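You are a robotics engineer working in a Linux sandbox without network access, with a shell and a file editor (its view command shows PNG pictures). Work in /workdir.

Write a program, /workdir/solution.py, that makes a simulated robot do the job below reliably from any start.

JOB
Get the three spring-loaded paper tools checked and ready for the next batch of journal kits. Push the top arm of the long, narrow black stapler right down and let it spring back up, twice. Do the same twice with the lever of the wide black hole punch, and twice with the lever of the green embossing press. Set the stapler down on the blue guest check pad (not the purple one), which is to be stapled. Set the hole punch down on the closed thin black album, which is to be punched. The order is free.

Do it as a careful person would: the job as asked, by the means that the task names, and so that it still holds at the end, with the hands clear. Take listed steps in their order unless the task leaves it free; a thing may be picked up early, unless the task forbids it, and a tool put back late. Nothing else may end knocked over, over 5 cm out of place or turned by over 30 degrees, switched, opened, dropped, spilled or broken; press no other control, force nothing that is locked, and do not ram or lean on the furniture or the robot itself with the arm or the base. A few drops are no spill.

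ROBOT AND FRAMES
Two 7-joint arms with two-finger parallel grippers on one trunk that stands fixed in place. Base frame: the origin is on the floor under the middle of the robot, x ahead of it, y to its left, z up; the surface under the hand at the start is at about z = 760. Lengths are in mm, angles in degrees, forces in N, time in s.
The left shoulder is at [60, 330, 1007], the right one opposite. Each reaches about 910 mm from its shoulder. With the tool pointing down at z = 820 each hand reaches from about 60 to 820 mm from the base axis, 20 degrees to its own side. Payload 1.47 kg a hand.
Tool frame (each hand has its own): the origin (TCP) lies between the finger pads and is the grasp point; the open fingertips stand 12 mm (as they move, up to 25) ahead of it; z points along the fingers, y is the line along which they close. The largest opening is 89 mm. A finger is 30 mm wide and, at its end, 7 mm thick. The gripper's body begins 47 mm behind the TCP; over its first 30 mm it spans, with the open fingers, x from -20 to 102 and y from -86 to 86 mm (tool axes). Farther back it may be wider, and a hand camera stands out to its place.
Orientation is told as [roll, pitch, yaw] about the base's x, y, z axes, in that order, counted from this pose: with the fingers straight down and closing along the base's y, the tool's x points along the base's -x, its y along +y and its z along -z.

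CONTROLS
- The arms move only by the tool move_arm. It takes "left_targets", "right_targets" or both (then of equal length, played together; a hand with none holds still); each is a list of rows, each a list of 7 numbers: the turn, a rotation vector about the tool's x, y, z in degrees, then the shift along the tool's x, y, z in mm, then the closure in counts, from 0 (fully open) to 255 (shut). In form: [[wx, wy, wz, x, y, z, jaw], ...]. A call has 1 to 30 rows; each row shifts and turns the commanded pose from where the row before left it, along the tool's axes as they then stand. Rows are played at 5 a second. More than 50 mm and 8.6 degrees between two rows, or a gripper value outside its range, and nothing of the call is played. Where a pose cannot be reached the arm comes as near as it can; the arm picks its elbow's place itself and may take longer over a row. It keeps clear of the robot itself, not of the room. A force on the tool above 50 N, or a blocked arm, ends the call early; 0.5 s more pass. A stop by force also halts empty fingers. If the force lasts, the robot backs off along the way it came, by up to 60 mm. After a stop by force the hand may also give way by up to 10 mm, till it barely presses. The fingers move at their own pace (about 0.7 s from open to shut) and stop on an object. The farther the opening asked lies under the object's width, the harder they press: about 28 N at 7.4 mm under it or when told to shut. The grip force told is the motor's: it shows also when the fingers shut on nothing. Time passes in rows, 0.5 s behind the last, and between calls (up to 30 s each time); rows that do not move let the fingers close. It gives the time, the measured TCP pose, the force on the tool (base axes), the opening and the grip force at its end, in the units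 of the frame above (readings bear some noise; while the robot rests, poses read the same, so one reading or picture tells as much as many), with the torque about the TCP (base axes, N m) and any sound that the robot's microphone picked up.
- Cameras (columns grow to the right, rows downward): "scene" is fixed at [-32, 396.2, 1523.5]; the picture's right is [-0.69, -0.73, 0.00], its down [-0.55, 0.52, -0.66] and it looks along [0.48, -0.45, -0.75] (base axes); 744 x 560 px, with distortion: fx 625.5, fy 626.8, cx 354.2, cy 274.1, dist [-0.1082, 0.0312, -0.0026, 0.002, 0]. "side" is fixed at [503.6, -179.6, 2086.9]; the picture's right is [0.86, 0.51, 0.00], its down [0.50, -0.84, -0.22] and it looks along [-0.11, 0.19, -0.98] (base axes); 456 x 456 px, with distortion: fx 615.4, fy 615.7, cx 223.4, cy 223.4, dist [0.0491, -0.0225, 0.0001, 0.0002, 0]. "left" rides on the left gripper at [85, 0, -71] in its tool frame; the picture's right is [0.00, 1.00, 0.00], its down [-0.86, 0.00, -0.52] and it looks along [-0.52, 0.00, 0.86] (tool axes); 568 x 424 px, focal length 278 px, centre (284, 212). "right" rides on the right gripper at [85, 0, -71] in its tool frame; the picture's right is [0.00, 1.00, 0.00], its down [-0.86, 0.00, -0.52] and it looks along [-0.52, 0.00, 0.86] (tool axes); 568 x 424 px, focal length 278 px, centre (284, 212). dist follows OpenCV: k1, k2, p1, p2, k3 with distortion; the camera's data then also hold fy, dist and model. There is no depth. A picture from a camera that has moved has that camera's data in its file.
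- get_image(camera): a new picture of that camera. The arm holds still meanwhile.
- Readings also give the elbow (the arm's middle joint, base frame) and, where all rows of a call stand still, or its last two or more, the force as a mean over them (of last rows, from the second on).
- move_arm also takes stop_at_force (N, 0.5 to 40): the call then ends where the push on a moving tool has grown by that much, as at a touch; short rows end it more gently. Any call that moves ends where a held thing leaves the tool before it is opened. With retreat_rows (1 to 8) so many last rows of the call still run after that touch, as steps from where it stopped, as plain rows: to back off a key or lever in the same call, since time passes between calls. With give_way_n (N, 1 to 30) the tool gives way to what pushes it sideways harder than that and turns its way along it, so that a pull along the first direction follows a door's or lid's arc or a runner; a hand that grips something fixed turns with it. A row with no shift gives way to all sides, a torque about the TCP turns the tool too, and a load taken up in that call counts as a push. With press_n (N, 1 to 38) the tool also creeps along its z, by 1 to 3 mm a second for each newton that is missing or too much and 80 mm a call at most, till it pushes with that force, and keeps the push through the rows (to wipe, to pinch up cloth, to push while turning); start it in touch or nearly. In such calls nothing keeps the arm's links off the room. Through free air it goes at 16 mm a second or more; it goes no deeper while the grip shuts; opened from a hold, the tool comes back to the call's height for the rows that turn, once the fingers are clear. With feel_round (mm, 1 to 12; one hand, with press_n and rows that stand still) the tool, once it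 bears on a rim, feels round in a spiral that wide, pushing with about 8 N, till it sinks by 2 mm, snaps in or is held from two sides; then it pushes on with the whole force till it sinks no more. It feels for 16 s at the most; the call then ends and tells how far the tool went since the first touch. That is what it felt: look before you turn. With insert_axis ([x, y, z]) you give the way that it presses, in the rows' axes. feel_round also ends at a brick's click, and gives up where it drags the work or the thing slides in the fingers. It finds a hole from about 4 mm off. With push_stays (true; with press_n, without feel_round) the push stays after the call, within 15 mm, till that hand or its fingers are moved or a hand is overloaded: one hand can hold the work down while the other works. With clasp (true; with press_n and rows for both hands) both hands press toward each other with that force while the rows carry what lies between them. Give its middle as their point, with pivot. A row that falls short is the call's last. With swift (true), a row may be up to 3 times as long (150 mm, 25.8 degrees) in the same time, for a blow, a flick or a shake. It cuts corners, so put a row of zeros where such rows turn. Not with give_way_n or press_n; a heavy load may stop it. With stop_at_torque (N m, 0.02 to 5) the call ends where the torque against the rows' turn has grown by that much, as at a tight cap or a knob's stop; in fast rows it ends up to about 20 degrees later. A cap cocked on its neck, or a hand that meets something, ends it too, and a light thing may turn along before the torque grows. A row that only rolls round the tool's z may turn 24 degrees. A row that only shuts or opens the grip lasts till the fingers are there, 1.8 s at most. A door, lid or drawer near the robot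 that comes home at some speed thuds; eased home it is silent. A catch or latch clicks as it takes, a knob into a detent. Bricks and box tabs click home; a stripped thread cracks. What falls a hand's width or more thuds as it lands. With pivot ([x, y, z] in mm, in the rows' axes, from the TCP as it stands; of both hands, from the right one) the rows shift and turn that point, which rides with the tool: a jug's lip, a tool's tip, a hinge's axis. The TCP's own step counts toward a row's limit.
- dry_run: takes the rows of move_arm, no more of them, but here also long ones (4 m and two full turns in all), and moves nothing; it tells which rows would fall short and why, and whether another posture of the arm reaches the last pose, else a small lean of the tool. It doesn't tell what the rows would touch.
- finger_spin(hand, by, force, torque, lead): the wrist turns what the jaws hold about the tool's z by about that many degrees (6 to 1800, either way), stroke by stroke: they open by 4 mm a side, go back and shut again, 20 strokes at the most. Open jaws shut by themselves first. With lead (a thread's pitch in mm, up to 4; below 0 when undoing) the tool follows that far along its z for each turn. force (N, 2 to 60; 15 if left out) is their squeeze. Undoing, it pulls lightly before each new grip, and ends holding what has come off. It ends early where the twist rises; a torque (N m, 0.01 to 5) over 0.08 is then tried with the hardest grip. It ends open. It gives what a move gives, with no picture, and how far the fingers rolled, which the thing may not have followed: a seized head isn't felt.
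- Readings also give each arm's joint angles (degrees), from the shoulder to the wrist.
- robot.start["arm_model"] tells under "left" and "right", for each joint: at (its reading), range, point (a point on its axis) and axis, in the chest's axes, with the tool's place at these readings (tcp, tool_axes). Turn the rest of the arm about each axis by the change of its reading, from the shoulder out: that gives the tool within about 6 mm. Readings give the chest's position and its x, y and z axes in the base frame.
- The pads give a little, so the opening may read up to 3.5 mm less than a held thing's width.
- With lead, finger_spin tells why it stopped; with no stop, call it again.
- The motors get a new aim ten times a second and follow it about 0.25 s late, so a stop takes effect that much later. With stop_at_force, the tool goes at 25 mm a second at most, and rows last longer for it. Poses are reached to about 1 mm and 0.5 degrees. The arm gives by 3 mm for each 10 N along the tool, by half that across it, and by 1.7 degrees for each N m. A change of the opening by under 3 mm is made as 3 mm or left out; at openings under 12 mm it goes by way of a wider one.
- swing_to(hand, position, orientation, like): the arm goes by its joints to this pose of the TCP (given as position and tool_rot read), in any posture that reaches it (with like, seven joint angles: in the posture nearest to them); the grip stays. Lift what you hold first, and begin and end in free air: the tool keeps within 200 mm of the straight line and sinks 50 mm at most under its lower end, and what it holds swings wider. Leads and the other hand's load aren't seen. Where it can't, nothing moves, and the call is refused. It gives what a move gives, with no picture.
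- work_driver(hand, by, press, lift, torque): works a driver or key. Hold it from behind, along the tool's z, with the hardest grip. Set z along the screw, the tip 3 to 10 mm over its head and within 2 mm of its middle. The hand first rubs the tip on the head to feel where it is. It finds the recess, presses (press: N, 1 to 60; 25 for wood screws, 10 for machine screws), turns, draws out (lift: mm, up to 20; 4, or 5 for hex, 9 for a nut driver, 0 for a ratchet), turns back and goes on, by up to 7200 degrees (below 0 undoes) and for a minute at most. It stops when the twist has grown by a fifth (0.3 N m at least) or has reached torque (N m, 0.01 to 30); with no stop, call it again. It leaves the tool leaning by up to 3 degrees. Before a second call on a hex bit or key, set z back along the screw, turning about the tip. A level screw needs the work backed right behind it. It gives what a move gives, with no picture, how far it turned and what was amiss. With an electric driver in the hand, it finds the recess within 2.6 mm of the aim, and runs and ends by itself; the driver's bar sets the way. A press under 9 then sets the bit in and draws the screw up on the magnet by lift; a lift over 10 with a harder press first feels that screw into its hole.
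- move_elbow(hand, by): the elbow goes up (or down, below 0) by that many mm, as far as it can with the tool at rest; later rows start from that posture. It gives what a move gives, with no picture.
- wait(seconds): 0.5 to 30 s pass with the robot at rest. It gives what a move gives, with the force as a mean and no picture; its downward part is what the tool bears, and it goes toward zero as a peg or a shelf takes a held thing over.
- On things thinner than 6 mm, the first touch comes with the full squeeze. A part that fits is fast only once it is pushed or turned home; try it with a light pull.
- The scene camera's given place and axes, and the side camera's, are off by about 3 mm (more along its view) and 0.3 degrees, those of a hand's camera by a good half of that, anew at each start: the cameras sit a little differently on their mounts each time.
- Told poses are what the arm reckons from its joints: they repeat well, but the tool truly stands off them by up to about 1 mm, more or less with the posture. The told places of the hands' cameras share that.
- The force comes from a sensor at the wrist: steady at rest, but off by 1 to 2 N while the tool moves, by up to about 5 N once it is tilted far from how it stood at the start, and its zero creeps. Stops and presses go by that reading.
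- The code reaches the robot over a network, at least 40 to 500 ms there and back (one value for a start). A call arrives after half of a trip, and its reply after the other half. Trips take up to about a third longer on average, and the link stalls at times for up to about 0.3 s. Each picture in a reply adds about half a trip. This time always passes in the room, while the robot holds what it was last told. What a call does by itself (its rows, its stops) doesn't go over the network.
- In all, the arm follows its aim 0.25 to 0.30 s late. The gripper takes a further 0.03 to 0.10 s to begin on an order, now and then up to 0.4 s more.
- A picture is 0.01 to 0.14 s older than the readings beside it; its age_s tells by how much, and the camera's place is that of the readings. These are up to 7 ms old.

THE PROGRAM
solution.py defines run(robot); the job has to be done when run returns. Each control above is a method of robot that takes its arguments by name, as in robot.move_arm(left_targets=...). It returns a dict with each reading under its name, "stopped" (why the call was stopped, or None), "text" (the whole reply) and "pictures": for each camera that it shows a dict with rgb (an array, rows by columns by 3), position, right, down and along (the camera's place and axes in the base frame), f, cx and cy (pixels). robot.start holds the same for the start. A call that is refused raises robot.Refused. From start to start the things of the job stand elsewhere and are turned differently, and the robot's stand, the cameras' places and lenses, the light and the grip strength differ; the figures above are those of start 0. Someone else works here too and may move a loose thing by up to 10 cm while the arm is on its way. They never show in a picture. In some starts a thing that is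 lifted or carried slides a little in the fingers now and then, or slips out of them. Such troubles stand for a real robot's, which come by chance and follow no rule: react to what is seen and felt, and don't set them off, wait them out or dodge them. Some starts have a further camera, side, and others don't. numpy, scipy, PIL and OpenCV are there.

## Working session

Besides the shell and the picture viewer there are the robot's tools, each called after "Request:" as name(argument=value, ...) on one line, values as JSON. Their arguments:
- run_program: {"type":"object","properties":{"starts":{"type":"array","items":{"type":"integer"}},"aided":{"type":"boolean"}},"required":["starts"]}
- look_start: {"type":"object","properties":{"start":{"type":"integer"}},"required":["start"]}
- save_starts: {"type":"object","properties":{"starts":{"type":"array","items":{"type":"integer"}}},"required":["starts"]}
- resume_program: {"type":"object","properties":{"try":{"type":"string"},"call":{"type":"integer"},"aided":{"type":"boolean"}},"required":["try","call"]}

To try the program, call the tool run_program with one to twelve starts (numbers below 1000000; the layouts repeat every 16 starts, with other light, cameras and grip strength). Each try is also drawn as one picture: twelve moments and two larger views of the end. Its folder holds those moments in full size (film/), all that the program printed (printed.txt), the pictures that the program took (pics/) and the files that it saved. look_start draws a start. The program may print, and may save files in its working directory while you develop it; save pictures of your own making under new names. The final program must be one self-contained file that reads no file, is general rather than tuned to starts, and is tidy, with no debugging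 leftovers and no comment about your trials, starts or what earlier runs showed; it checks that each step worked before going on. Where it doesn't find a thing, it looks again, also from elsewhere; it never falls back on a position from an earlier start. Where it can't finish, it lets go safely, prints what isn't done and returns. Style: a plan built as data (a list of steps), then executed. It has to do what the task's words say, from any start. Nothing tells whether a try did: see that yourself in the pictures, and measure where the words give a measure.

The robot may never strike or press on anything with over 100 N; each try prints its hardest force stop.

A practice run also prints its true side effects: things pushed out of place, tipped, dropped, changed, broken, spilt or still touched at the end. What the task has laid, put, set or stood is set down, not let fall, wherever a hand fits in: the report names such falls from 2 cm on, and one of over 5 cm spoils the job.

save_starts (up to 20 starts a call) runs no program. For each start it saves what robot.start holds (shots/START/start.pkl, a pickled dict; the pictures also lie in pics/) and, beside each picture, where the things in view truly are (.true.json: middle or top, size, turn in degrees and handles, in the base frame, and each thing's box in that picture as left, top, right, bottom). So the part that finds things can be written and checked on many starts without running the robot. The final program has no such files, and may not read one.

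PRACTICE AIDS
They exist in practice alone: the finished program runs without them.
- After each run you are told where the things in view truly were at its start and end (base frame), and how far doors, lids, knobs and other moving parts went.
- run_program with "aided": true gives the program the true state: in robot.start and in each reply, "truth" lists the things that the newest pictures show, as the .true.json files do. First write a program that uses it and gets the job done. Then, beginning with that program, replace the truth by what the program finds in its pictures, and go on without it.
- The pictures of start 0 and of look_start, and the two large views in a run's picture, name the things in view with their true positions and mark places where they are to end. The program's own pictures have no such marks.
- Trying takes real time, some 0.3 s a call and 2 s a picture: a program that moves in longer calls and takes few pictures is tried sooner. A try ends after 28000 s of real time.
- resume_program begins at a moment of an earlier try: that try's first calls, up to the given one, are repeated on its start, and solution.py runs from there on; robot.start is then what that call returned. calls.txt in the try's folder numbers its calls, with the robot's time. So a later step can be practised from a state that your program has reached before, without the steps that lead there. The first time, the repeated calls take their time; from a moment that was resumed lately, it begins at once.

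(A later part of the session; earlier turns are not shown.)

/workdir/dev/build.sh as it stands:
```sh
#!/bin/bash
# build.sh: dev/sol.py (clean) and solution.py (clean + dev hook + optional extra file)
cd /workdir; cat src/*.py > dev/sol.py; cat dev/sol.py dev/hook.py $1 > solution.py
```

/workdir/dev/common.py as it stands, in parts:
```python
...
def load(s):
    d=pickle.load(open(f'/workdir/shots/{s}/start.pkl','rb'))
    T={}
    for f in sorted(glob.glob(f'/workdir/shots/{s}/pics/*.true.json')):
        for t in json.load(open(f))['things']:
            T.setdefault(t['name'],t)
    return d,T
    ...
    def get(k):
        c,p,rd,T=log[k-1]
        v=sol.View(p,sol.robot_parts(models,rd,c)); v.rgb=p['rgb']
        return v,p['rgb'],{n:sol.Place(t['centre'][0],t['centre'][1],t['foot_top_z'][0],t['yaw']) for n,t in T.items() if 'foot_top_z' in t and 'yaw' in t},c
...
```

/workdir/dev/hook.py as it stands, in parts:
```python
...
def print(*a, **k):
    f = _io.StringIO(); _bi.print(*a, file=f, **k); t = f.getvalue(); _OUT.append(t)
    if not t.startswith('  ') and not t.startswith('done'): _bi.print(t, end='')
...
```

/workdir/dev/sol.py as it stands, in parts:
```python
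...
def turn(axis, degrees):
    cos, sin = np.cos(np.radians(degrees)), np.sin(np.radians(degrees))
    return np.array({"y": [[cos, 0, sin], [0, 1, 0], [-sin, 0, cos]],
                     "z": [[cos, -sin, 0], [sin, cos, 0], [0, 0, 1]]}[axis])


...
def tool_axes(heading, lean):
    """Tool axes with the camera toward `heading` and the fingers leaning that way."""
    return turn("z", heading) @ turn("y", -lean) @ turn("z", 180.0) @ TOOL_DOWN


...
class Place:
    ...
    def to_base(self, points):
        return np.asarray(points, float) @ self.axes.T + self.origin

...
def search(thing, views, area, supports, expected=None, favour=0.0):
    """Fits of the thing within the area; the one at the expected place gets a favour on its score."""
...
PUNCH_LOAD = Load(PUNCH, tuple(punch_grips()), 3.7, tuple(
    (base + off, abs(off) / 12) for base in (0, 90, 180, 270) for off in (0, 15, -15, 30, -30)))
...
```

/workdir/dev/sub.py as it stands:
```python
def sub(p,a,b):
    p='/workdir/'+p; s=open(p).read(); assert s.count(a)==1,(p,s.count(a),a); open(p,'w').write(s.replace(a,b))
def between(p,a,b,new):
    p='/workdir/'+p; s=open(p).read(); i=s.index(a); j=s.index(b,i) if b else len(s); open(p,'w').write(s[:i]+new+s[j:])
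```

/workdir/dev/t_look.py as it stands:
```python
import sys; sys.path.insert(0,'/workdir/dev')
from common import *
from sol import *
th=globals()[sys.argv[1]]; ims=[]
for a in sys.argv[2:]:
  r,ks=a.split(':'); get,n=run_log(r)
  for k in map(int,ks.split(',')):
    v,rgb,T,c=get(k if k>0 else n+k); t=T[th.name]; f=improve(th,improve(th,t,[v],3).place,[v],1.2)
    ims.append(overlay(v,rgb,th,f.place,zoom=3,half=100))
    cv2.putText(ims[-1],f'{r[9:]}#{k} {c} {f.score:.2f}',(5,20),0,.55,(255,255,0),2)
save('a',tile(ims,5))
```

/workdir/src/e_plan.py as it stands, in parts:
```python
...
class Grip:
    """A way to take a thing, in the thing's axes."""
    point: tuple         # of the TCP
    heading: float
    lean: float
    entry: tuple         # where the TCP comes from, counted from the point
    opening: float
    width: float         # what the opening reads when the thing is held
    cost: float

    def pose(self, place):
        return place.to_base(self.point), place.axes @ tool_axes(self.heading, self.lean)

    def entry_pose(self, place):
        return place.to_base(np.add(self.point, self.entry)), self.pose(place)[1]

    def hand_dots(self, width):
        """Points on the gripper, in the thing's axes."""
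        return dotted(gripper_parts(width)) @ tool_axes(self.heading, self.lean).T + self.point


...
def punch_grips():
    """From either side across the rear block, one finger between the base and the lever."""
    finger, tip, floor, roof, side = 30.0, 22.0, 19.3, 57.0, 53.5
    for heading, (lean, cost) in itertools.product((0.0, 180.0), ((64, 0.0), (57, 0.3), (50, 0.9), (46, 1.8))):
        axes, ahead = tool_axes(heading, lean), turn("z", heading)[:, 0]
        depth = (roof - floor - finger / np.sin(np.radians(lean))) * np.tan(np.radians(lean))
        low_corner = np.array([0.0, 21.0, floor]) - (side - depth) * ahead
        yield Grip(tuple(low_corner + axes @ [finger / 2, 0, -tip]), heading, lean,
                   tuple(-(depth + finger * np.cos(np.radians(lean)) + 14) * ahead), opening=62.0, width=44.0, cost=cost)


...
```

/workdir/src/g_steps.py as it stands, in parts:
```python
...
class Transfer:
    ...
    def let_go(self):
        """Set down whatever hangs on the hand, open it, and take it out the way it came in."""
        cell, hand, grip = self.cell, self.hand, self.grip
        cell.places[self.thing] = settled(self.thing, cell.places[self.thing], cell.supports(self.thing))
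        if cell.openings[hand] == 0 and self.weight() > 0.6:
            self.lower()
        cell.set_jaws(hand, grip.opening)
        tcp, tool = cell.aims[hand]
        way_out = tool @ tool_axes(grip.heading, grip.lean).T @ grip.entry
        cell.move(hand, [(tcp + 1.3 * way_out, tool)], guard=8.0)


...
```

```bash
cd /workdir; awk '/w=44|w=4[0-9]\./{f=1} f' runs/011_start36/dev.txt | head -36 | cut -c1-170; echo; awk '/w=44|w=4[0-9]\./{f=1} f' runs/011_start39/dev.txt | grep -v "see.*\(emboss\|stapler\|blue\)" | head -60 | cut -c1-190
```

```text
   155.1 move_ l n=3 p=[ 343.1 -104.7  804.8] F=[-1.4  0.3  0.9] T=[-0.17, 0.15, -0.02] w=44.5    | ho [402. -68. 779.] y-167 t0 f760
   157.2 move_ l n=4 p=[ 343.8 -104.5  826.5] F=[ 0.9  0.5 -2.9] T=[-0.2, 0.39, -0.04] w=44.1    | ho [402. -69. 798.] y-167 t3 f775
   159.7 move_ l n=5 p=[ 364.  -104.7  836.3] F=[ 1.   0.5 -3. ] T=[-0.19, 0.4, -0.02] w=44.1    | ho [423. -70. 808.] y-169 t3 f784
   162.5 move_ l n=5 p=[ 403.5 -103.9  836.7] F=[ 0.8  0.6 -3. ] T=[-0.19, 0.39, -0.05] w=44.1    | ho [464. -72. 808.] y-172 t4 f784
  see#27 black alb v4 (630,-84,760,87) 0.84/0.51 err 4.4,0.4,-1.1
   166.8 move_ l n=5 p=[ 442.4 -102.8  835.7] F=[ 1.3  0.4 -3.1] T=[-0.15, 0.43, -0.02] w=44.1    | ho [504. -75. 807.] y-175 t4 f783
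   169.8 move_ l n=5 p=[ 481.9 -102.8  836.3] F=[ 1.2  0.1 -3.2] T=[-0.11, 0.42, -0.01] w=44.1    | ho [545. -78. 807.] y-178 t4 f784
   172.7 move_ l n=5 p=[ 521.6 -101.7  836. ] F=[ 1.3  0.7 -2.6] T=[-0.14, 0.5, -0.08] w=44.1    | ho [586. -81. 807.] y179 t4 f783
   175.5 move_ l n=5 p=[ 562.1 -101.   836.3] F=[ 1.4  0.3 -3. ] T=[-0.09, 0.47, -0.04] w=44.1    | ho [628. -83. 807.] y176 t4 f784
  see#31 black alb v4 (624,-84,760,88) 1.00/0.27 err -1.6,0.4,0.1
   178.8 move_ l n=4 p=[ 561.2 -101.4  821.3] F=[ 0.3 -0.8  1. ] T=[0.04, 0.04, -0.21] w=44.1    | ho [627. -83. 794.] y176 t3 f772
   180.3 move_ l n=4 p=[ 560.8 -101.6  819.1] F=[ 0.3 -0.8  1. ] T=[0.04, 0.08, -0.17] w=44.1    | ho [627. -83. 792.] y176 t2 f772
   181.7 move_ l n=4 p=[ 560.6 -101.5  817.5] F=[-0.3 -1.1  1.3] T=[-0.06, 0.1, -0.21] w=44.1    | ho [627. -83. 792.] y176 t1 f772
   183.2 move_ l n=4 p=[ 561.8 -101.3  816.4] F=[0.1 0.2 2.7] T=[-0.1, 0.04, -0.13] w=44.1    | ho [628. -83. 791.] y177 t0 f772
   185.1 move_ l n=3 p=[ 561.5 -101.1  816.4] F=[1.4 0.6 1.2] T=[-0.06, 0.26, -0.08] w=61.6    | ho [628. -83. 791.] y176 t0 f772
   187.4 move_ l n=1 p=[521.4 -99.5 815.2] F=[1.5 0.4 1. ] T=[-0.03, 0.26, -0.05] w=61.6   
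   189.5 move_ l n=7 p=[521.8 -99.  978.4] F=[1.6 0.7 0.8] T=[-0.07, 0.26, -0.09] w=61.6   
   194.3 swing l n=0 p=[ 379.9  450.  1130.3] F=[2.2 2.  0.6] T=[-0.09, 0.19, -0.41] w=61.6 [ -46.  -27.  -11.  133.   54.   94. -111.]  
   195.9 move_ l n=3 p=[ 380.   450.  1130.1] F=[2.1 2.1 0.5] T=[-0.1, 0.18, -0.4] w=88.9   
  see#35 black alb v4 (626,-84,760,88) 0.97/0.27 err -0.6,0.1,0.4
  see#35 blue gues v4 (677,54,768,-126) 0.77/0.54 err -3.2,1.0,0.0
  see#35 embossing v4 (431,-231,760,-90) 0.67/0.38 err -3.6,-1.4,0.0
  see#35 hole punc v4 (625,-81,772,178) 0.28/0.27 err -2.9,1.8,2.4
  see#35 stapler v4 (323,114,760,34) 0.74/0.55 err -1.4,2.2,-0.5
   203.8 swing l n=0 p=[ 344.4  189.9 1139.9] F=[1.3 0.1 0.9] T=[-0.01, 0.23, -0.02] w=88.9 [ 44. -56.  -1. 144. -29.  65.  50.]  
   207.8 swing r n=0 p=[ 344.9 -189.9 1139.7] F=[-0.3 -0.4 -0.5] T=[0.05, -0.07, 0.05] w=88.9 [ 44. -56.  -1. 144. -29.  66.  49.]  
   212.6 swing l n=0 p=[ 380.3  450.4 1129.9] F=[2.1 2.  0.5] T=[-0.09, 0.18, -0.38] w=88.9 [ -46.  -27.  -10.  133.   54.   94. -111.]  
   216.6 swing r n=0 p=[ 380.  -449.7 1129.8] F=[-0.2 -0.6  0. ] T=[0.05, -0.01, 0.03] w=88.9 [ -46.  -27.  -10.  133.   54.   94. -111.]  
  see#41 hole punc v6 (632,-72,772,177) 0.37/0.32 err 4.0,11.0,1.0
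   223.8 swing l n=0 p=[ 559.8  259.8 1039.4] F=[1.6 0.6 0.2] T=[-0.05, 0.18, -0.13] w=88.9 [  2. -17.   4. 138.  33.  24. -45.]  
   226.0 swing r n=0 p=[ 559.9 -259.1 1039.7] F=[-0.3 -0.4  0.1] T=[0.06, -0.01, 0.04] w=88.9 [  3. -17.   3. 138.  33.  24. -45.]  
  see#43 hole punc v8 (631,-80,772,179) 0.39/0.32 err 3.4,3.5,3.4
   235.1 swing l n=0 p=[ 380.   170.1 1029.5] F=[0.5 0.  0.5] T=[0.0, 0.1, 0.01] w=88.9 [ 47. -36. -10. 143. -24.  61.  57.]  
   238.0 swing r n=0 p=[ 379.6 -170.1 1030.7] F=[-0.5 -0.5  0.1] T=[0.07, -0.04, 0.03] w=88.9 [ 47. -36. -10. 143. -24.  62.  58.]  
  see#45 hole punc v10 (920,-270,760,-90) 0.55/0.53 err 292.0,-187.5,94.0
set the hole punch on the black album: the hole punch is not seen on the black album

   162.0 move_ r n=3 p=[332.5  17.  805.5] F=[-1.1 -2.4 -0.2] T=[0.27, -0.24, 0.29] w=44.1    | ho [397.  40. 779.] y-178 t0 f760
   164.2 move_ r n=4 p=[332.8  16.3 827.1] F=[-0.7 -1.4 -4.3] T=[0.06, 0.14, 0.2] w=44.1    | ho [397.  40. 799.] y-179 t2 f778
   166.8 move_ r n=5 p=[350.7   5.3 836.4] F=[-1.  -1.6 -4.2] T=[0.08, 0.14, 0.21] w=44.1    | ho [415.  30. 808.] y-178 t2 f787
   169.3 move_ r n=4 p=[351.    5.9 809.7] F=[-0.8 -1.6 -3.5] T=[0.15, 0.0, 0.21] w=44.1    | ho [415.  30. 781.] y-178 t2 f760
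   170.9 move_ r n=4 p=[350.6   5.7 808.7] F=[-1.9 -2.1 -0.2] T=[0.11, -0.27, 0.16] w=44.1    | ho [415.  30. 781.] y-178 t2 f760
   172.4 move_ r n=4 p=[350.2   5.7 807.1] F=[-2.7 -2.1 -0.3] T=[0.08, -0.25, 0.17] w=44.1    | ho [415.  30. 780.] y-178 t1 f760
   174.0 move_ r n=4 p=[350.1   5.6 805.3] F=[-3.4 -1.6 -0.1] T=[0.14, -0.31, 0.21] w=44.1    | ho [415.  29. 779.] y-178 t0 f760
   176.0 move_ r n=3 p=[350.3   5.4 805.6] F=[-1.  -1.5 -0.8] T=[0.15, -0.14, 0.21] w=61.6    | ho [415.  29. 779.] y-178 t0 f760
   178.4 move_ r n=2 p=[309.7   3.9 804.2] F=[-0.9 -1.8 -0.7] T=[0.19, -0.11, 0.24] w=61.6   
set the hole punch on the black album: the hole punch does not hang free
   180.8 move_ r n=8 p=[310.5   4.  980.6] F=[-1.  -1.6 -0.9] T=[0.16, -0.15, 0.21] w=61.6   
   186.1 swing r n=0 p=[ 379.7 -449.9 1130.1] F=[-0.7 -0.5  0.6] T=[-0.02, 0.09, 0.05] w=61.6 [ -43.  -27.  -12.  133.   54.   93. -110.]  
   187.6 move_ r n=3 p=[ 379.7 -449.8 1129.9] F=[-0.6 -0.6  0.4] T=[0.01, 0.08, 0.06] w=88.9   
  see#26 black alb v4 (678,-135,760,88) 0.99/0.41 err 1.6,-0.8,-0.2
  see#26 hole punc v4 (416,27,760,-178) 0.90/0.57 err 0.9,-1.6,0.4
   199.1 swing l n=0 p=[322.7   1.8 980.2] F=[ 0.2  0.4 -0.3] T=[-0.11, 0.04, -0.03] w=88.9 [ 63. -17.  11. 146. -67.  58. 119.]  
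   200.7 move_ l n=3 p=[322.7   2.7 979.9] F=[ 0.1  0.4 -0.3] T=[-0.11, 0.02, -0.03] w=61.9   
  see#27 hole punc v1 (415,29,760,-178) 0.92/0.62 err 0.2,0.4,-0.2
   202.9 move_ l n=3 p=[321.8   6.1 909.3] F=[ 0.   0.4 -0.1] T=[-0.11, 0.03, -0.02] w=61.9   
  see#28 hole punc v1 (415,29,760,-177) 0.73/0.44 err 0.2,0.4,0.5
   208.5 move_ l n=3 p=[322.6   5.6 804.1] F=[0.1 0.2 0.1] T=[-0.1, 0.07, 0.0] w=61.9    | ho [415.  29. 779.] y-178 t0 f760
  see#29 hole punc v1 (415,29,760,-173) 0.64/0.24 err -0.1,0.1,4.5
   212.1 move_ l n=5 p=[356.7   2.8 803.7] F=[-1.6  0.5 -1.2] T=[-0.12, 0.0, 0.06] w=61.9    | ho [415.  30. 779.] y-178 t0 f760
   213.8 move_ l n=3 p=[357.2   2.4 804. ] F=[-0.2 -0.2 -0.4] T=[-0.27, -0.16, -0.06] w=44.8    | ho [420.  28. 780.] y-177 t1 f760
   216.1 move_ l n=4 p=[357.2   2.7 825.1] F=[ 0.1  0.4 -4.2] T=[-0.19, 0.21, -0.03] w=44.4    | ho [417.  27. 792.] y-178 t10 f762
   218.7 move_ l n=5 p=[372.7  -2.9 836.2] F=[-0.1  0.1 -3.8] T=[-0.15, 0.26, 0.0] w=44.4    | ho [434.  16. 803.] y177 t10 f773
   221.7 move_ l n=5 p=[407.1 -24.1 836. ] F=[-0.1  0.4 -4.1] T=[-0.18, 0.23, -0.03] w=44.4    | ho [469.  -5. 803.] y177 t10 f773
   224.7 move_ l n=5 p=[441.6 -45.3 835.9] F=[-0.1  0.5 -3.9] T=[-0.18, 0.27, -0.04] w=44.4    | ho [504. -27. 803.] y176 t10 f773
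   227.7 move_ l n=5 p=[476.8 -66.9 835.6] F=[ 0.1  0.1 -4.3] T=[-0.15, 0.22, 0.0] w=44.4    | ho [539. -50. 803.] y175 t10 f772
  see#33 black alb v4 (677,-135,760,88) 0.71/0.43 err 0.7,-1.1,-0.2
   232.5 move_ l n=5 p=[511.7 -88.2 835.3] F=[ 0.2  0.4 -4.1] T=[-0.16, 0.25, -0.03] w=44.4    | ho [574. -71. 802.] y175 t10 f772
   235.5 move_ l n=5 p=[ 545.9 -110.   835.3] F=[ 0.   0.1 -4. ] T=[-0.15, 0.25, -0.01] w=44.4    | ho [608. -94. 803.] y174 t10 f772
   238.6 move_ l n=5 p=[ 580.8 -131.1  835.2] F=[ 0.1  0.3 -3.9] T=[-0.15, 0.26, -0.01] w=44.4    | ho [ 643. -115.  802.] y174 t10 f772
   241.6 move_ l n=5 p=[ 615.4 -152.5  836. ] F=[ 0.1  0.2 -4. ] T=[-0.15, 0.25, -0.02] w=44.4    | ho [ 678. -137.  803.] y173 t10 f772
  see#37 black alb v4 (678,-135,760,87) 0.77/0.18 err 2.4,-1.4,-0.6
   245.4 move_ l n=4 p=[ 614.7 -153.9  821.6] F=[-1.8 -1.1  0.7] T=[-0.03, -0.25, -0.15] w=44.4    | ho [ 679. -137.  794.] y175 t4 f772
   246.9 move_ l n=4 p=[ 614.7 -153.6  820.2] F=[-2.2 -1.4  1.8] T=[-0.04, -0.31, -0.14] w=44.4    | ho [ 679. -137.  794.] y175 t3 f772
   248.5 move_ l n=4 p=[ 615.  -153.5  819.7] F=[-2.5 -1.1  2.3] T=[-0.08, -0.36, -0.15] w=44.4    | ho [ 679. -137.  793.] y175 t3 f772
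   250.1 move_ l n=4 p=[ 615.2 -153.6  818.9] F=[-2.7 -0.8  2.9] T=[-0.13, -0.41, -0.1] w=44.4    | ho [ 680. -137.  793.] y175 t2 f772
   252.3 move_ l n=3 p=[ 615.3 -153.7  818.3] F=[-0.3  0.3 -1.9] T=[-0.15, 0.04, 0.0] w=61.9    | ho [ 679. -133.  792.] y173 t2 f772
   254.9 move_ l n=2 p=[ 572.7 -150.2  815. ] F=[ 0.3  0.2 -0.1] T=[-0.09, 0.05, -0.02] w=61.9    | ho [ 678. -133.  791.] y173 t0 f772
   257.1 move_ l n=7 p=[ 571.8 -151.3  979.1] F=[ 0.1 -0.1 -0.5] T=[-0.07, 0.0, 0.02] w=61.9   
   262.2 swing l n=0 p=[ 379.5  449.7 1129.9] F=[ 0.1  0.2 -0.3] T=[-0.09, 0.01, -0.05] w=61.9 [ -46.  -27.  -11.  133.   54.   94. -111.]  
   263.8 move_ l n=3 p=[ 380.3  450.4 1129.9] F=[ 0.1  0.2 -0.1] T=[-0.07, 0.04, -0.04] w=88.9   
  see#41 black alb v4 (678,-135,760,87) 0.99/0.29 err 1.4,-0.6,-0.6
  see#41 hole punc v4 (682,-137,772,174) 0.40/0.39 err 3.6,-3.8,0.8
   272.4 swing l n=0 p=[ 344.6  189.9 1140. ] F=[ 0.2  0.3 -0.4] T=[-0.08, 0.0, -0.01] w=88.9 [ 44. -56.  -1. 144. -29.  66.  50.]  
   276.4 swing r n=0 p=[ 344.8 -190.  1140.1] F=[-0.6 -1.4 -0.5] T=[0.19, -0.09, 0.16] w=88.9 [ 44. -56.  -1. 144. -29.  66.  49.]  
   281.3 swing r n=0 p=[ 379.9 -449.7 1129.7] F=[-0.4 -0.7  0.6] T=[-0.01, 0.11, 0.09] w=88.9 [ -44.  -27.  -12.  133.   54.   93. -110.]  
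   285.5 swing l n=0 p=[ 379.8  450.8 1130.4] F=[-0.1  0.4 -0.2] T=[-0.1, 0.0, -0.04] w=88.9 [ -46.  -27.  -10.  133.   54.   94. -111.]  
  see#47 hole punc v6 (682,-135,772,174) 0.39/0.25 err 3.5,-2.0,1.0
   294.3 swing l n=0 p=[ 560.2  259.8 1039.2] F=[ 0.1  0.1 -0.1] T=[-0.04, 0.03, -0.01] w=88.9 [  2. -17.   4. 138.  33.  24. -44.]  
   296.6 swing r n=0 p=[ 560.3 -260.4 1040. ] F=[-0.4 -1.3 -0.2] T=[0.17, -0.02, 0.13] w=88.9 [  3. -17.   3. 138.  33.  24. -44.]  
  see#49 hole punc v8 (683,-125,772,174) 0.40/0.26 err 5.3,7.6,0.7
   307.2 swing l n=0 p=[ 380.3  170.1 1030.2] F=[ 0.2  0.1 -0.2] T=[-0.02, 0.04, 0.01] w=88.9 [ 47. -36. -10. 143. -24.  61.  57.]  
   310.2 swing r n=0 p=[ 380.1 -169.7 1030. ] F=[-0.4 -1.2 -0.5] T=[0.17, -0.07, 0.08] w=88.9 [ 47. -36. -10. 143. -24.  61.  57.]  
  see#51 hole punc v10 (970,-467,760,-90) 0.71/0.65 err 291.8,-333.7,96.7
set the hole punch on the black album: the hole punch is not seen on the black album
set the hole punch on the black album: no hand gets there
   337.1 swing r n=0 p=[ 379.9 -450.4 1129.7] F=[-0.5 -0.7  0.6] T=[0.01, 0.1, 0.07] w=88.9 [ -44.  -27.  -12.  133.   54.   93. -110.]  
```

```bash
cd /workdir && awk '/w=44|w=4[0-9]\./{f=1} f' runs/011_start40/dev.txt | grep -v "see.*\(emboss\|stapler\|blue\)" | head -82 | sed 's/stopped in row/SIR/' | cut -c1-170
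```

```text
   156.8 move_ l n=3 p=[385.8  77.2 804.3] F=[ 1.3  0.9 -0.1] T=[-0.19, -0.04, -0.05] w=44.4    | ho [443. 115. 779.] y-166 t0 f760
   158.8 move_ l n=4 p=[386.   77.6 826.4] F=[ 1.8  1.5 -4.2] T=[-0.23, 0.28, -0.11] w=44.4    | ho [442. 114. 795.] y-167 t7 f768
   160.8 move_ l n=4 p=[385.   76.7 808.7] F=[ 1.5 -0.1 -0.5] T=[0.13, -0.05, -0.12] w=44.4    | ho [442. 115. 782.] y-166 t3 f760
   162.2 move_ l n=4 p=[384.4  76.6 807.4] F=[ 0.6 -1.3  0.6] T=[0.11, -0.07, -0.14] w=44.4    | ho [442. 115. 781.] y-166 t2 f760
   163.6 move_ l n=4 p=[384.7  76.4 806.3] F=[-1.  -1.1  1.4] T=[0.08, -0.14, -0.07] w=44.4    | ho [442. 115. 780.] y-166 t2 f760
   165.0 move_ l n=4 p=[384.4  76.4 805. ] F=[-0.8 -1.   2.1] T=[0.02, -0.25, -0.11] w=44.4    | ho [442. 114. 780.] y-165 t1 f760
   167.0 move_ l n=3 p=[384.2  76.5 804.7] F=[ 0.5  0.7 -1.8] T=[-0.12, 0.08, -0.05] w=61.6    | ho [440. 117. 779.] y-167 t0 f760
   169.3 move_ l n=2 p=[343.6  65.5 803.1] F=[ 1.4  0.9 -0.1] T=[-0.05, 0.11, -0.05] w=61.6   
set the hole punch on the black album: the hole punch does not hang free
   171.6 move_ l n=8 p=[344.3  65.8 980.8] F=[ 1.7  0.6 -0.8] T=[-0.02, 0.07, -0.01] w=61.6   
   176.8 swing l n=0 p=[ 380.   449.7 1130.2] F=[ 1.6 -0.2 -0.5] T=[-0.04, 0.07, -0.13] w=61.6 [ -46.  -27.  -10.  133.   54.   94. -111.]  
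   178.3 move_ l n=3 p=[ 380.2  449.7 1130.1] F=[ 1.1 -0.5 -0.9] T=[-0.04, 0.0, -0.08] w=88.8   
  see#26 black alb v4 (728,-84,760,88) 1.00/0.42 err 2.5,-0.4,-0.4
  see#26 hole punc v4 (441,116,760,-168) 0.87/0.47 err 0.7,-0.7,-1.2
   189.1 swing r n=0 p=[353.2  76.3 979.5] F=[0.5 0.4 0.2] T=[-0.03, 0.06, -0.02] w=88.8 [ 59.  -8.   9. 138. -80.  44. 116.]  
   190.5 move_ r n=3 p=[353.3  76.2 980.5] F=[0.5 0.2 0.1] T=[-0.01, 0.05, -0.01] w=61.6   
  see#27 hole punc v1 (439,117,760,-167) 0.88/0.51 err -0.6,-0.2,-0.3
   192.2 move_ r n=3 p=[351.7  75.7 910.7] F=[0.3 0.3 0.2] T=[-0.02, 0.06, -0.01] w=61.6   
  see#28 hole punc v1 (440,117,760,-167) 0.87/0.37 err 0.2,0.1,0.4
   197.5 move_ r n=3 p=[353.1  75.3 803.8] F=[0.7 0.3 0.2] T=[-0.02, 0.09, 0.0] w=61.6    | ho [440. 117. 779.] y-167 t0 f760
  see#29 hole punc v1 (438,117,760,-168) 0.82/0.21 err -2.4,-0.2,-0.7
   200.7 move_ r n=5 p=[381.8  83.2 804.4] F=[0.5 0.4 0.2] T=[-0.04, 0.07, -0.03] w=61.6    | ho [440. 117. 779.] y-167 t0 f760
   202.5 move_ r n=3 p=[381.5  83.1 804.2] F=[-1.4  0.9  0.1] T=[-0.11, -0.03, 0.07] w=44.4    | ho [443. 118. 779.] y-169 t0 f760
   204.6 move_ r n=4 p=[381.5  83.2 826. ] F=[ 0.7  0.3 -3.8] T=[-0.12, 0.28, -0.01] w=44.0    | ho [442. 117. 796.] y-170 t6 f770
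   207.0 move_ r n=5 p=[400.1  71.8 836.2] F=[ 0.6  0.3 -3.7] T=[-0.14, 0.29, -0.01] w=44.0    | ho [460. 106. 806.] y-170 t6 f780
   209.8 move_ r n=5 p=[433.5  50.1 836. ] F=[ 0.5  0.2 -3.5] T=[-0.13, 0.3, -0.01] w=44.0    | ho [495.  82. 805.] y-172 t7 f779
   212.6 move_ r n=5 p=[466.3  28.1 835.1] F=[ 0.4  0.4 -3.6] T=[-0.13, 0.29, -0.04] w=44.0    | ho [528.  58. 805.] y-174 t7 f779
   215.2 move_ r n=5 p=[500.9   6.6 835.7] F=[-0.5  0.3 -1.2] T=[-0.02, 0.08, -0.02] w=0.0  SIR 4 (right hand): the held thing left the tool; the commanded pose is now th
   217.5 move_ r n=4 p=[500.9   7.  808.6] F=[0.4 0.4 0.2] T=[-0.03, 0.06, -0.04] w=0.0   
   218.9 move_ r n=4 p=[500.7   7.1 806.4] F=[ 0.6  0.4 -0.1] T=[-0.02, 0.04, -0.03] w=0.0   
   220.3 move_ r n=4 p=[500.7   7.2 804.5] F=[0.4 0.2 0. ] T=[-0.01, 0.03, -0.01] w=0.0   
   221.7 move_ r n=4 p=[500.5   7.  802.8] F=[ 0.5  0.2 -0.1] T=[0.0, 0.04, -0.01] w=0.0   
   223.5 move_ r n=3 p=[500.5   7.  802.8] F=[ 0.5  0.3 -0.2] T=[0.0, 0.02, -0.01] w=62.0    | ho [579.  29. 779.] y-158 t0 f760
   225.9 move_ r n=2 p=[457.7   1.9 803. ] F=[0.5 0.3 0.1] T=[-0.02, 0.06, -0.02] w=62.0   
set the hole punch on the black album: the hole punch slipped out of the fingers
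   228.3 move_ r n=8 p=[458.    1.9 980.6] F=[0.4 0.4 0. ] T=[-0.02, 0.03, -0.03] w=62.0   
   233.4 swing r n=0 p=[ 380.6 -450.2 1130.8] F=[0.3 0.3 0.2] T=[-0.02, 0.04, 0.02] w=62.0 [ -46.  -27.  -10.  133.   54.   94. -111.]  
   235.1 move_ r n=3 p=[ 380.7 -450.2 1130.7] F=[0.3 0.3 0.1] T=[-0.02, 0.03, 0.01] w=88.8   
  see#33 black alb v4 (728,-84,760,88) 0.99/0.45 err 2.5,-0.4,-0.4
  see#33 hole punc v4 (580,29,760,-158) 0.80/0.55 err 1.1,0.2,-0.4
   245.4 swing l n=0 p=[500.3 -25.1 979.8] F=[ 1.6  0.4 -0.3] T=[-0.02, 0.12, 0.04] w=88.8 [ 38.  13.  20. 114. -71.  66. 118.]  
   246.8 move_ l n=3 p=[500.3 -24.7 979.8] F=[ 1.7  0.7 -0.1] T=[-0.04, 0.14, 0.02] w=61.6   
  see#34 hole punc v1 (580,28,760,-158) 0.78/0.53 err 0.6,-0.8,-0.2
   248.5 move_ l n=3 p=[500.2 -26.3 910.3] F=[ 1.8  1.2 -0.5] T=[-0.08, 0.12, -0.06] w=61.6   
  see#35 hole punc v1 (580,28,760,-157) 0.69/0.42 err 0.9,-0.8,0.8
   253.7 move_ l n=3 p=[501.4 -27.6 804.2] F=[ 1.5  0.7 -0.4] T=[-0.03, 0.1, 0.0] w=61.6    | ho [579.  29. 779.] y-158 t0 f760
  see#36 hole punc v1 (579,28,760,-155) 0.61/0.33 err -0.4,-1.1,2.8
   256.9 move_ l n=5 p=[532.2 -16.4 804.2] F=[ 0.2  0.7 -1.5] T=[-0.08, 0.1, 0.03] w=62.0    | ho [580.  29. 779.] y-158 t0 f760
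   258.6 move_ l n=3 p=[532.4 -16.8 804.6] F=[0.9 1.4 1.9] T=[-0.18, -0.09, 0.0] w=44.4    | ho [585.  29. 780.] y-158 t1 f760
   260.6 move_ l n=4 p=[532.6 -16.8 825.5] F=[ 1.7  1.  -4. ] T=[-0.22, 0.32, -0.02] w=44.4    | ho [582.  27. 791.] y-159 t11 f760
   263.0 move_ l n=5 p=[545.5 -23.7 835.9] F=[ 1.4  0.9 -4.1] T=[-0.2, 0.29, -0.04] w=44.4    | ho [599.  15. 801.] y-165 t11 f771
  see#40 black alb v4 (726,-81,760,88) 0.76/0.46 err 0.5,2.9,-0.4
   266.8 move_ l n=5 p=[574.9 -43.4 835.8] F=[ 1.8  0.9 -4.6] T=[-0.16, 0.27, -0.06] w=44.4    | ho [632. -10. 801.] y-170 t11 f771
   269.4 move_ l n=5 p=[605.6 -63.6 835.7] F=[ 1.7  0.9 -4.3] T=[-0.15, 0.32, -0.08] w=44.4    | ho [666. -36. 801.] y-176 t11 f770
   272.1 move_ l n=5 p=[636.  -82.4 836.4] F=[ 1.7  2.2 -3. ] T=[0.03, 0.07, 0.01] w=44.4    | ho [698. -60. 802.] y179 t11 f771
   273.9 move_ l n=4 p=[634.5 -84.8 821.1] F=[-0.2 -0.6  0.9] T=[0.03, -0.1, -0.18] w=44.4    | ho [699. -61. 794.] y-179 t3 f772
   275.4 move_ l n=4 p=[634.6 -84.5 820.1] F=[ 0.  -0.6  1.1] T=[-0.03, -0.23, -0.25] w=44.4    | ho [699. -60. 793.] y-179 t2 f772
   276.8 move_ l n=4 p=[634.8 -84.5 819.1] F=[-0.1 -0.3  2.1] T=[-0.09, -0.28, -0.22] w=44.4    | ho [699. -60. 793.] y-179 t2 f772
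   279.2 move_ l n=3 p=[634.7 -83.8 818.1] F=[ 1.7  0.8 -2.5] T=[-0.1, 0.08, -0.04] w=62.0    | ho [697. -57. 792.] y177 t1 f772
   281.5 move_ l n=2 p=[592.6 -85.7 816.7] F=[ 2.1  0.2 -0.8] T=[-0.01, 0.08, -0.02] w=62.0   
set the hole punch on the black album: the hole punch does not hang free
   283.6 move_ l n=7 p=[592.3 -85.8 980. ] F=[ 2.1  0.  -0.8] T=[0.01, 0.07, 0.03] w=62.0   
   288.6 swing l n=0 p=[ 379.6  449.6 1129.9] F=[ 1.4 -0.4 -0.6] T=[-0.03, 0.07, -0.12] w=62.0 [ -46.  -27.  -10.  133.   54.   94. -111.]  
   290.0 move_ l n=3 p=[ 379.6  449.7 1129.8] F=[ 1.7 -0.3 -0.9] T=[-0.07, 0.06, -0.16] w=88.8   
  see#44 black alb v4 (728,-83,760,88) 1.13/0.59 err 1.5,0.9,0.6
  see#44 hole punc v4 (700,-56,772,179) 0.58/0.24 err 4.2,1.3,1.3
   296.8 swing l n=0 p=[550.5 346.9 980. ] F=[ 0.4  0.5 -0.3] T=[-0.07, 0.05, -0.04] w=88.8 [ -6.  -9.   0. 132.  23.  39. -51.]  
   298.2 move_ l n=3 p=[550.5 347.1 980. ] F=[ 0.5  0.4 -0.5] T=[-0.07, 0.06, -0.03] w=72.0   
   299.8 move_ l n=3 p=[547.8 349.3 909.5] F=[ 0.3  0.  -0.3] T=[-0.01, 0.03, -0.02] w=72.0   
   302.4 move_ l n=2 p=[548.3 350.1 868.4] F=[ 0.2  0.3 -1. ] T=[-0.07, -0.02, -0.02] w=72.0    | st [570. 337. 776.] y151 t0 f760
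   306.8 move_ l n=6 p=[565.9 341.  803.8] F=[ 0.5  0.3 -0.8] T=[-0.05, 0.03, -0.03] w=72.0    | st [570. 337. 776.] y151 t0 f760
   308.4 move_ l n=3 p=[565.9 340.6 804. ] F=[ 0.   0.8 -0.6] T=[-0.08, -0.11, -0.01] w=35.2    | st [570. 338. 776.] y151 t1 f760
   310.5 move_ l n=4 p=[566.  340.3 825.5] F=[ 0.4  0.3 -2.6] T=[-0.03, 0.04, -0.02] w=35.2    | st [570. 337. 798.] y151 t1 f781
   313.0 move_ l n=5 p=[577.7 322.5 837.5] F=[ 0.4 -0.2 -2.8] T=[0.02, 0.03, 0.01] w=35.2    | st [582. 320. 810.] y152 t1 f793
   315.9 move_ l n=5 p=[603.2 289.2 837.5] F=[ 0.7  0.3 -3.3] T=[-0.09, 0.04, -0.05] w=35.2    | st [608. 287. 810.] y151 t1 f793
   318.8 move_ l n=5 p=[627.9 256.5 837.7] F=[ 0.5  0.1 -2.7] T=[-0.02, 0.04, -0.01] w=35.2    | st [632. 254. 810.] y150 t1 f793
   321.7 move_ l n=5 p=[653.7 223.  838. ] F=[ 0.3 -0.1 -3. ] T=[0.0, 0.01, 0.0] w=35.2    | st [658. 220. 810.] y149 t1 f793
   324.6 move_ l n=5 p=[678.9 189.4 837.8] F=[ 0.5  0.2 -3.1] T=[-0.05, 0.03, -0.02] w=35.2    | st [683. 186. 810.] y149 t1 f793
   328.8 move_ l n=5 p=[703.8 156.5 838. ] F=[ 0.4  0.1 -3.2] T=[-0.05, 0.01, -0.02] w=35.2    | st [708. 154. 810.] y147 t1 f793
   331.7 move_ l n=5 p=[729.8 123.5 837.6] F=[ 0.5  0.2 -2.9] T=[-0.05, 0.03, -0.02] w=35.2    | st [734. 120. 810.] y147 t1 f793
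   334.6 move_ l n=5 p=[754.7  90.  837.6] F=[ 0.4  0.2 -3.2] T=[-0.06, 0.01, -0.02] w=35.2    | st [759.  87. 810.] y146 t1 f793
   337.4 move_ l n=5 p=[779.6  56.7 837.9] F=[ 0.7  0.3 -3. ] T=[-0.08, 0.04, -0.03] w=35.2    | st [784.  54. 810.] y145 t1 f794
```

```bash
cd /workdir && export OMP_NUM_THREADS=1 && cat > dev/t_tilt.py <<'E'
import re,glob,sys,numpy as np
for f in sorted(glob.glob('/workdir/runs/*/dev.txt')):
    if len(sys.argv)>1 and not re.search(sys.argv[1],f): continue
    L=open(f).read().split('\n')
    for i,l in enumerate(L):
        if re.search(r'n=3 .*w=4[2-6]\.',l) and not re.search(r'w=4[2-6]\.',L[i-1]):
            errs=[x.split(') ')[1] for x in L[max(i-8,0):i] if 'see#' in x and 'hole' in x]
            g=lambda x:(np.array(re.search(r'p=\[(.*?)\]',x)[1].split(),float),np.array(re.search(r'ho \[(.*?)\]',x)[1].split(),float) if 'ho [' in x else None)
            (p0,c0),(p1,c1)=g(L[i-1]),g(l)
            if c0 is None or c1 is None: continue
            yaw=np.radians(float(re.search(r'\] y(-?\d+)',L[i-1])[1])); ax=np.array([np.cos(yaw),np.sin(yaw),0])
            print(f.split('/')[-2],l.split()[2],'along %.0f->%.0f z %.1f'%(abs((p0-c0)@ax),abs((p1-c1)@ax),p0[2]),'tilt',[re.search(r' t(\d+)',x)[1] for x in L[i+1:i+3] if ' ho [' in x],' | '.join(e.replace('err ','') for e in errs))
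E
python dev/t_tilt.py; python - <<'E'
import sys; sys.path.insert(0,'/workdir/dev')
from sol import *
for g in PUNCH_LOAD.grips[:4]: print(g.lean,np.round(g.point,1),np.round(g.entry,1))
E
```

```text
009_start19 r along 60->64 z 803.4 tilt ['5', '10'] 1.11/0.61 1.7,0.5,-0.2 | 1.12/0.49 1.7,0.2,-0.6 | 0.93/0.38 0.9,0.2,-0.6
009_start20 l along 64->66 z 804.3 tilt ['4', '4'] 0.90/0.56 4.4,-0.5,-0.1 | 0.91/0.44 5.2,-0.2,-0.1 | 0.62/0.36 0.4,-2.5,-3.1
009_start21 r along 56->60 z 802.1 tilt ['5', '6'] 1.13/0.28 -0.7,3.6,0.3 | 1.08/0.44 -1.8,2.9,-0.1 | 0.99/0.33 -0.2,2.1,-0.1
009_start24 l along 60->64 z 803.9 tilt ['5', '7'] 0.95/0.47 0.4,0.5,-0.6 | 0.97/0.37 1.2,0.5,0.1 | 0.96/0.23 1.5,0.0,-0.3
009_start27 l along 56->61 z 801.3 tilt ['3', '3'] 1.04/0.62 1.5,-0.5,1.1 | 1.08/0.50 1.8,-1.6,0.6 | 1.04/0.39 1.3,-1.6,0.2
009_start30 l along 60->65 z 804.5 tilt ['5', '4'] 1.06/0.57 2.6,-0.1,-0.3 | 1.01/0.46 2.6,-0.8,0.1 | 0.74/0.35 3.2,-0.4,1.5
009_start30 l along 62->65 z 804.8 tilt ['5', '9'] 1.08/0.57 2.8,-0.1,-0.8 | 1.03/0.45 2.3,-0.4,-0.3 | 0.74/0.34 2.0,-0.1,1.1
010_start38 l along 58->62 z 802.1 tilt ['3', '2'] 0.90/0.63 -1.0,1.5,-0.9 | 0.86/0.47 -0.1,1.5,-0.4 | 0.80/0.33 -1.2,0.1,-0.4
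010_start41 l along 59->63 z 802.2 tilt ['3', '4'] 0.95/0.63 -2.9,1.5,-0.4 | 0.95/0.48 -2.4,1.2,0.0 | 0.82/0.29 -0.9,1.5,0.8
010_start44 l along 62->66 z 804.2 tilt ['0', '0'] 0.79/0.67 0.6,1.3,-0.1 | 0.78/0.46 0.9,1.3,-0.4 | 0.81/0.26 -1.2,0.6,0.9
011_start36 l along 63->66 z 804.6 tilt ['3', '3'] 0.93/0.51 0.3,-0.6,0.2 | 0.92/0.43 0.7,-0.3,0.2 | 0.88/0.34 -0.5,-0.8,0.2
011_start37 r along 60->63 z 802.4 tilt ['2', '2'] 0.99/0.60 0.3,-0.5,0.0 | 0.98/0.41 -0.0,-0.2,-0.3 | 0.79/0.34 0.4,0.5,0.9
011_start39 r along 62->65 z 805.5 tilt ['2', '2'] 0.97/0.58 2.0,-0.6,0.7 | 0.99/0.50 2.3,-0.3,-0.0 | 0.95/0.35 1.3,-0.6,0.1
011_start39 l along 59->64 z 803.7 tilt ['10', '10'] 0.92/0.62 0.2,0.4,-0.2 | 0.73/0.44 0.2,0.4,0.5 | 0.64/0.24 -0.1,0.1,4.5
011_start40 l along 62->64 z 803.8 tilt ['7', '3'] 0.84/0.58 0.2,-0.2,-1.7 | 0.74/0.37 0.6,-1.5,0.6 | 0.65/0.24 -0.8,-0.4,2.6
011_start40 r along 64->68 z 804.4 tilt ['6', '6'] 0.88/0.51 -0.6,-0.2,-0.3 | 0.87/0.37 0.2,0.1,0.4 | 0.82/0.21 -2.4,-0.2,-0.7
011_start40 l along 61->66 z 804.2 tilt ['11', '11'] 0.78/0.53 0.6,-0.8,-0.2 | 0.69/0.42 0.9,-0.8,0.8 | 0.61/0.33 -0.4,-1.1,2.8
011_start42 r along 62->65 z 804.5 tilt ['0', '1'] 0.89/0.41 0.5,2.2,0.3 | 0.91/0.38 0.2,2.2,0.3 | 0.71/0.36 1.3,1.4,-0.5
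011_start44 l along 63->65 z 804.1 tilt ['1', '1'] 0.77/0.48 0.4,1.5,0.2 | 0.76/0.35 1.1,1.8,-0.2 | 0.81/0.26 -1.3,0.5,1.0
64 [-57.8  21.   42.4] [-36.  -0.  -0.]
57 [-60.8  21.   43.9] [-33.3  -0.   -0. ]
50 [-62.5  21.   44.9] [-31.5  -0.   -0. ]
46 [-63.1  21.   45.4] [-30.7  -0.   -0. ]
```

```bash
cd /workdir && export OMP_NUM_THREADS=1 && python - <<'E'
import sys; sys.path.insert(0,'/workdir/dev')
from common import *
d,T=load(0)
for n in ('hole punch','hole punch lever','stapler'): print(T.get(n))
E
cat dev/t_ord.py; python dev/t_look.py PUNCH 011_start40:2,4,5,6,20,21,22,27,28,29
```

```text
{'name': 'hole punch', 'centre': [321.0, 62.0, 779.0], 'size': [115.0, 105.0, 38.0], 'yaw': 73.0, 'tilt': 0, 'foot_top_z': [760.0, 798.0], 'box': [45, 4, 167, 128]}
{'name': 'hole punch lever', 'centre': [331.0, 59.0, 818.0], 'handles': [[356.0, 51.0, 832.0]], 'moves': 'turns', 'axis': [0.3, 0.96, 0.0], 'pivot': [293.0, 70.0, 794.0], 'now': -0.0, 'shut_open': [0.0, 16.0], 'box': [27, 26, 151, 135]}
{'name': 'stapler', 'centre': [368.0, 241.0, 776.0], 'size': [150.0, 38.0, 32.0], 'yaw': -138.0, 'tilt': 0, 'foot_top_z': [760.0, 792.0], 'box': [222, 56, 309, 150]}
import sys,time; sys.path.insert(0,'/workdir/dev')
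from common import *
from sol import *
def best(models,K,L,sup):
    goals={a:(seat(sup,K[sup],a),c) for a,c in L.turns}
    obs={t:p for t,p in K.items() if t not in (L.thing,PAD,ALBUM)}
    cs=plan_carries(models,L,K[L.thing],goals,obs)
    if not cs: return 'NONE'
    c=cs[0]; m=models[c.hand]
    j=m.follow(c.posture,line(overhead(c.grip.entry_pose(K[L.thing])),c.grip.pose(K[L.thing])))[-1]
    pl,tr=clear_route(m,j,L,c.grip,K[L.thing],goals[c.angle][0],obs)
    K[L.thing]=goals[c.angle][0]
    return f'{c.hand[0]}{c.grip.lean:3d} c{c.cost:.1f} z{pl[0].z-760 if pl else -1:3.0f}'
if __name__=='__main__':
  for s in map(int,sys.argv[1:]):
    d,_=load(s); T=truth_places(s); models={h:ArmModel(d,h) for h in HANDS}
    K={th:T[th.name] for th in THINGS}; a=best(models,K,STAPLER_LOAD,PAD); b=best(models,K,PUNCH_LOAD,ALBUM)
    K={th:T[th.name] for th in THINGS}; c=best(models,K,PUNCH_LOAD,ALBUM); e=best(models,K,STAPLER_LOAD,PAD)
    print(f'{s:2d} st-first: S {a} | P {b}   pu-first: P {c} | S {e}',flush=True)
```

View /workdir/view/a.png

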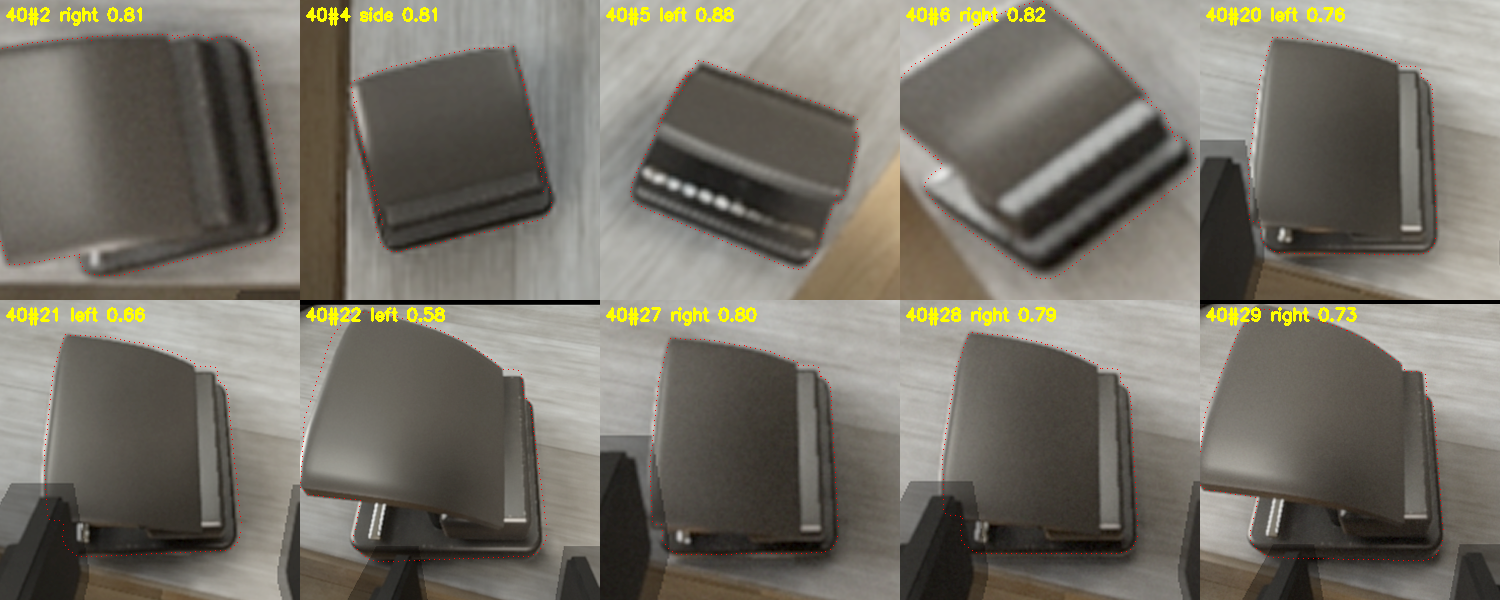

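```bash
cd /workdir/dev && python - <<'E'
from sub import *
sub('src/e_plan.py','''    cost: float

    def pose(self, place):
        return place.to_base(self.point), place.axes @ tool_axes(self.heading, self.lean)
''','''    cost: float
    roll: float = 0.0    # of the tool about its fingers

    @cached_property
    def axes(self):
        return tool_axes(self.heading, self.lean) @ turn("z", self.roll)

    def pose(self, place):
        return place.to_base(self.point), place.axes @ self.axes
''')
sub('src/e_plan.py','@ tool_axes(self.heading, self.lean).T + self.point','@ self.axes.T + self.point')
sub('src/g_steps.py','tool @ tool_axes(grip.heading, grip.lean).T @ grip.entry','tool @ grip.axes.T @ grip.entry')
sub('src/e_plan.py','''    """From either side across the rear block, one finger between the base and the lever."""
''','''    """From the front by the lever's plate, or from a side across the block under the lever."""
    for roll in (90.0, -90.0):
        yield Grip((0.0, -34.0, 68.5), 90.0, 76.0, (0.0, -52.0, 13.0), opening=34.0, width=8.0, cost=-1.0, roll=roll)
''')
E
./build.sh; export OMP_NUM_THREADS=1; python t_ord.py 0 1 2 3 4 5 6 7 8 9 10 11 12 13 14 15
```

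```text
Traceback (most recent call last):
  File "/workdir/dev/t_ord.py", line 17, in <module>
    K={th:T[th.name] for th in THINGS}; a=best(models,K,STAPLER_LOAD,PAD); b=best(models,K,PUNCH_LOAD,ALBUM)
                                                                             ~~~~^^^^^^^^^^^^^^^^^^^^^^^^^^^
  File "/workdir/dev/t_ord.py", line 13, in best
    return f'{c.hand[0]}{c.grip.lean:3d} c{c.cost:.1f} z{pl[0].z-760 if pl else -1:3.0f}'
                        ^^^^^^^^^^^^^^^^
ValueError: Unknown format code 'd' for object of type 'float'
```

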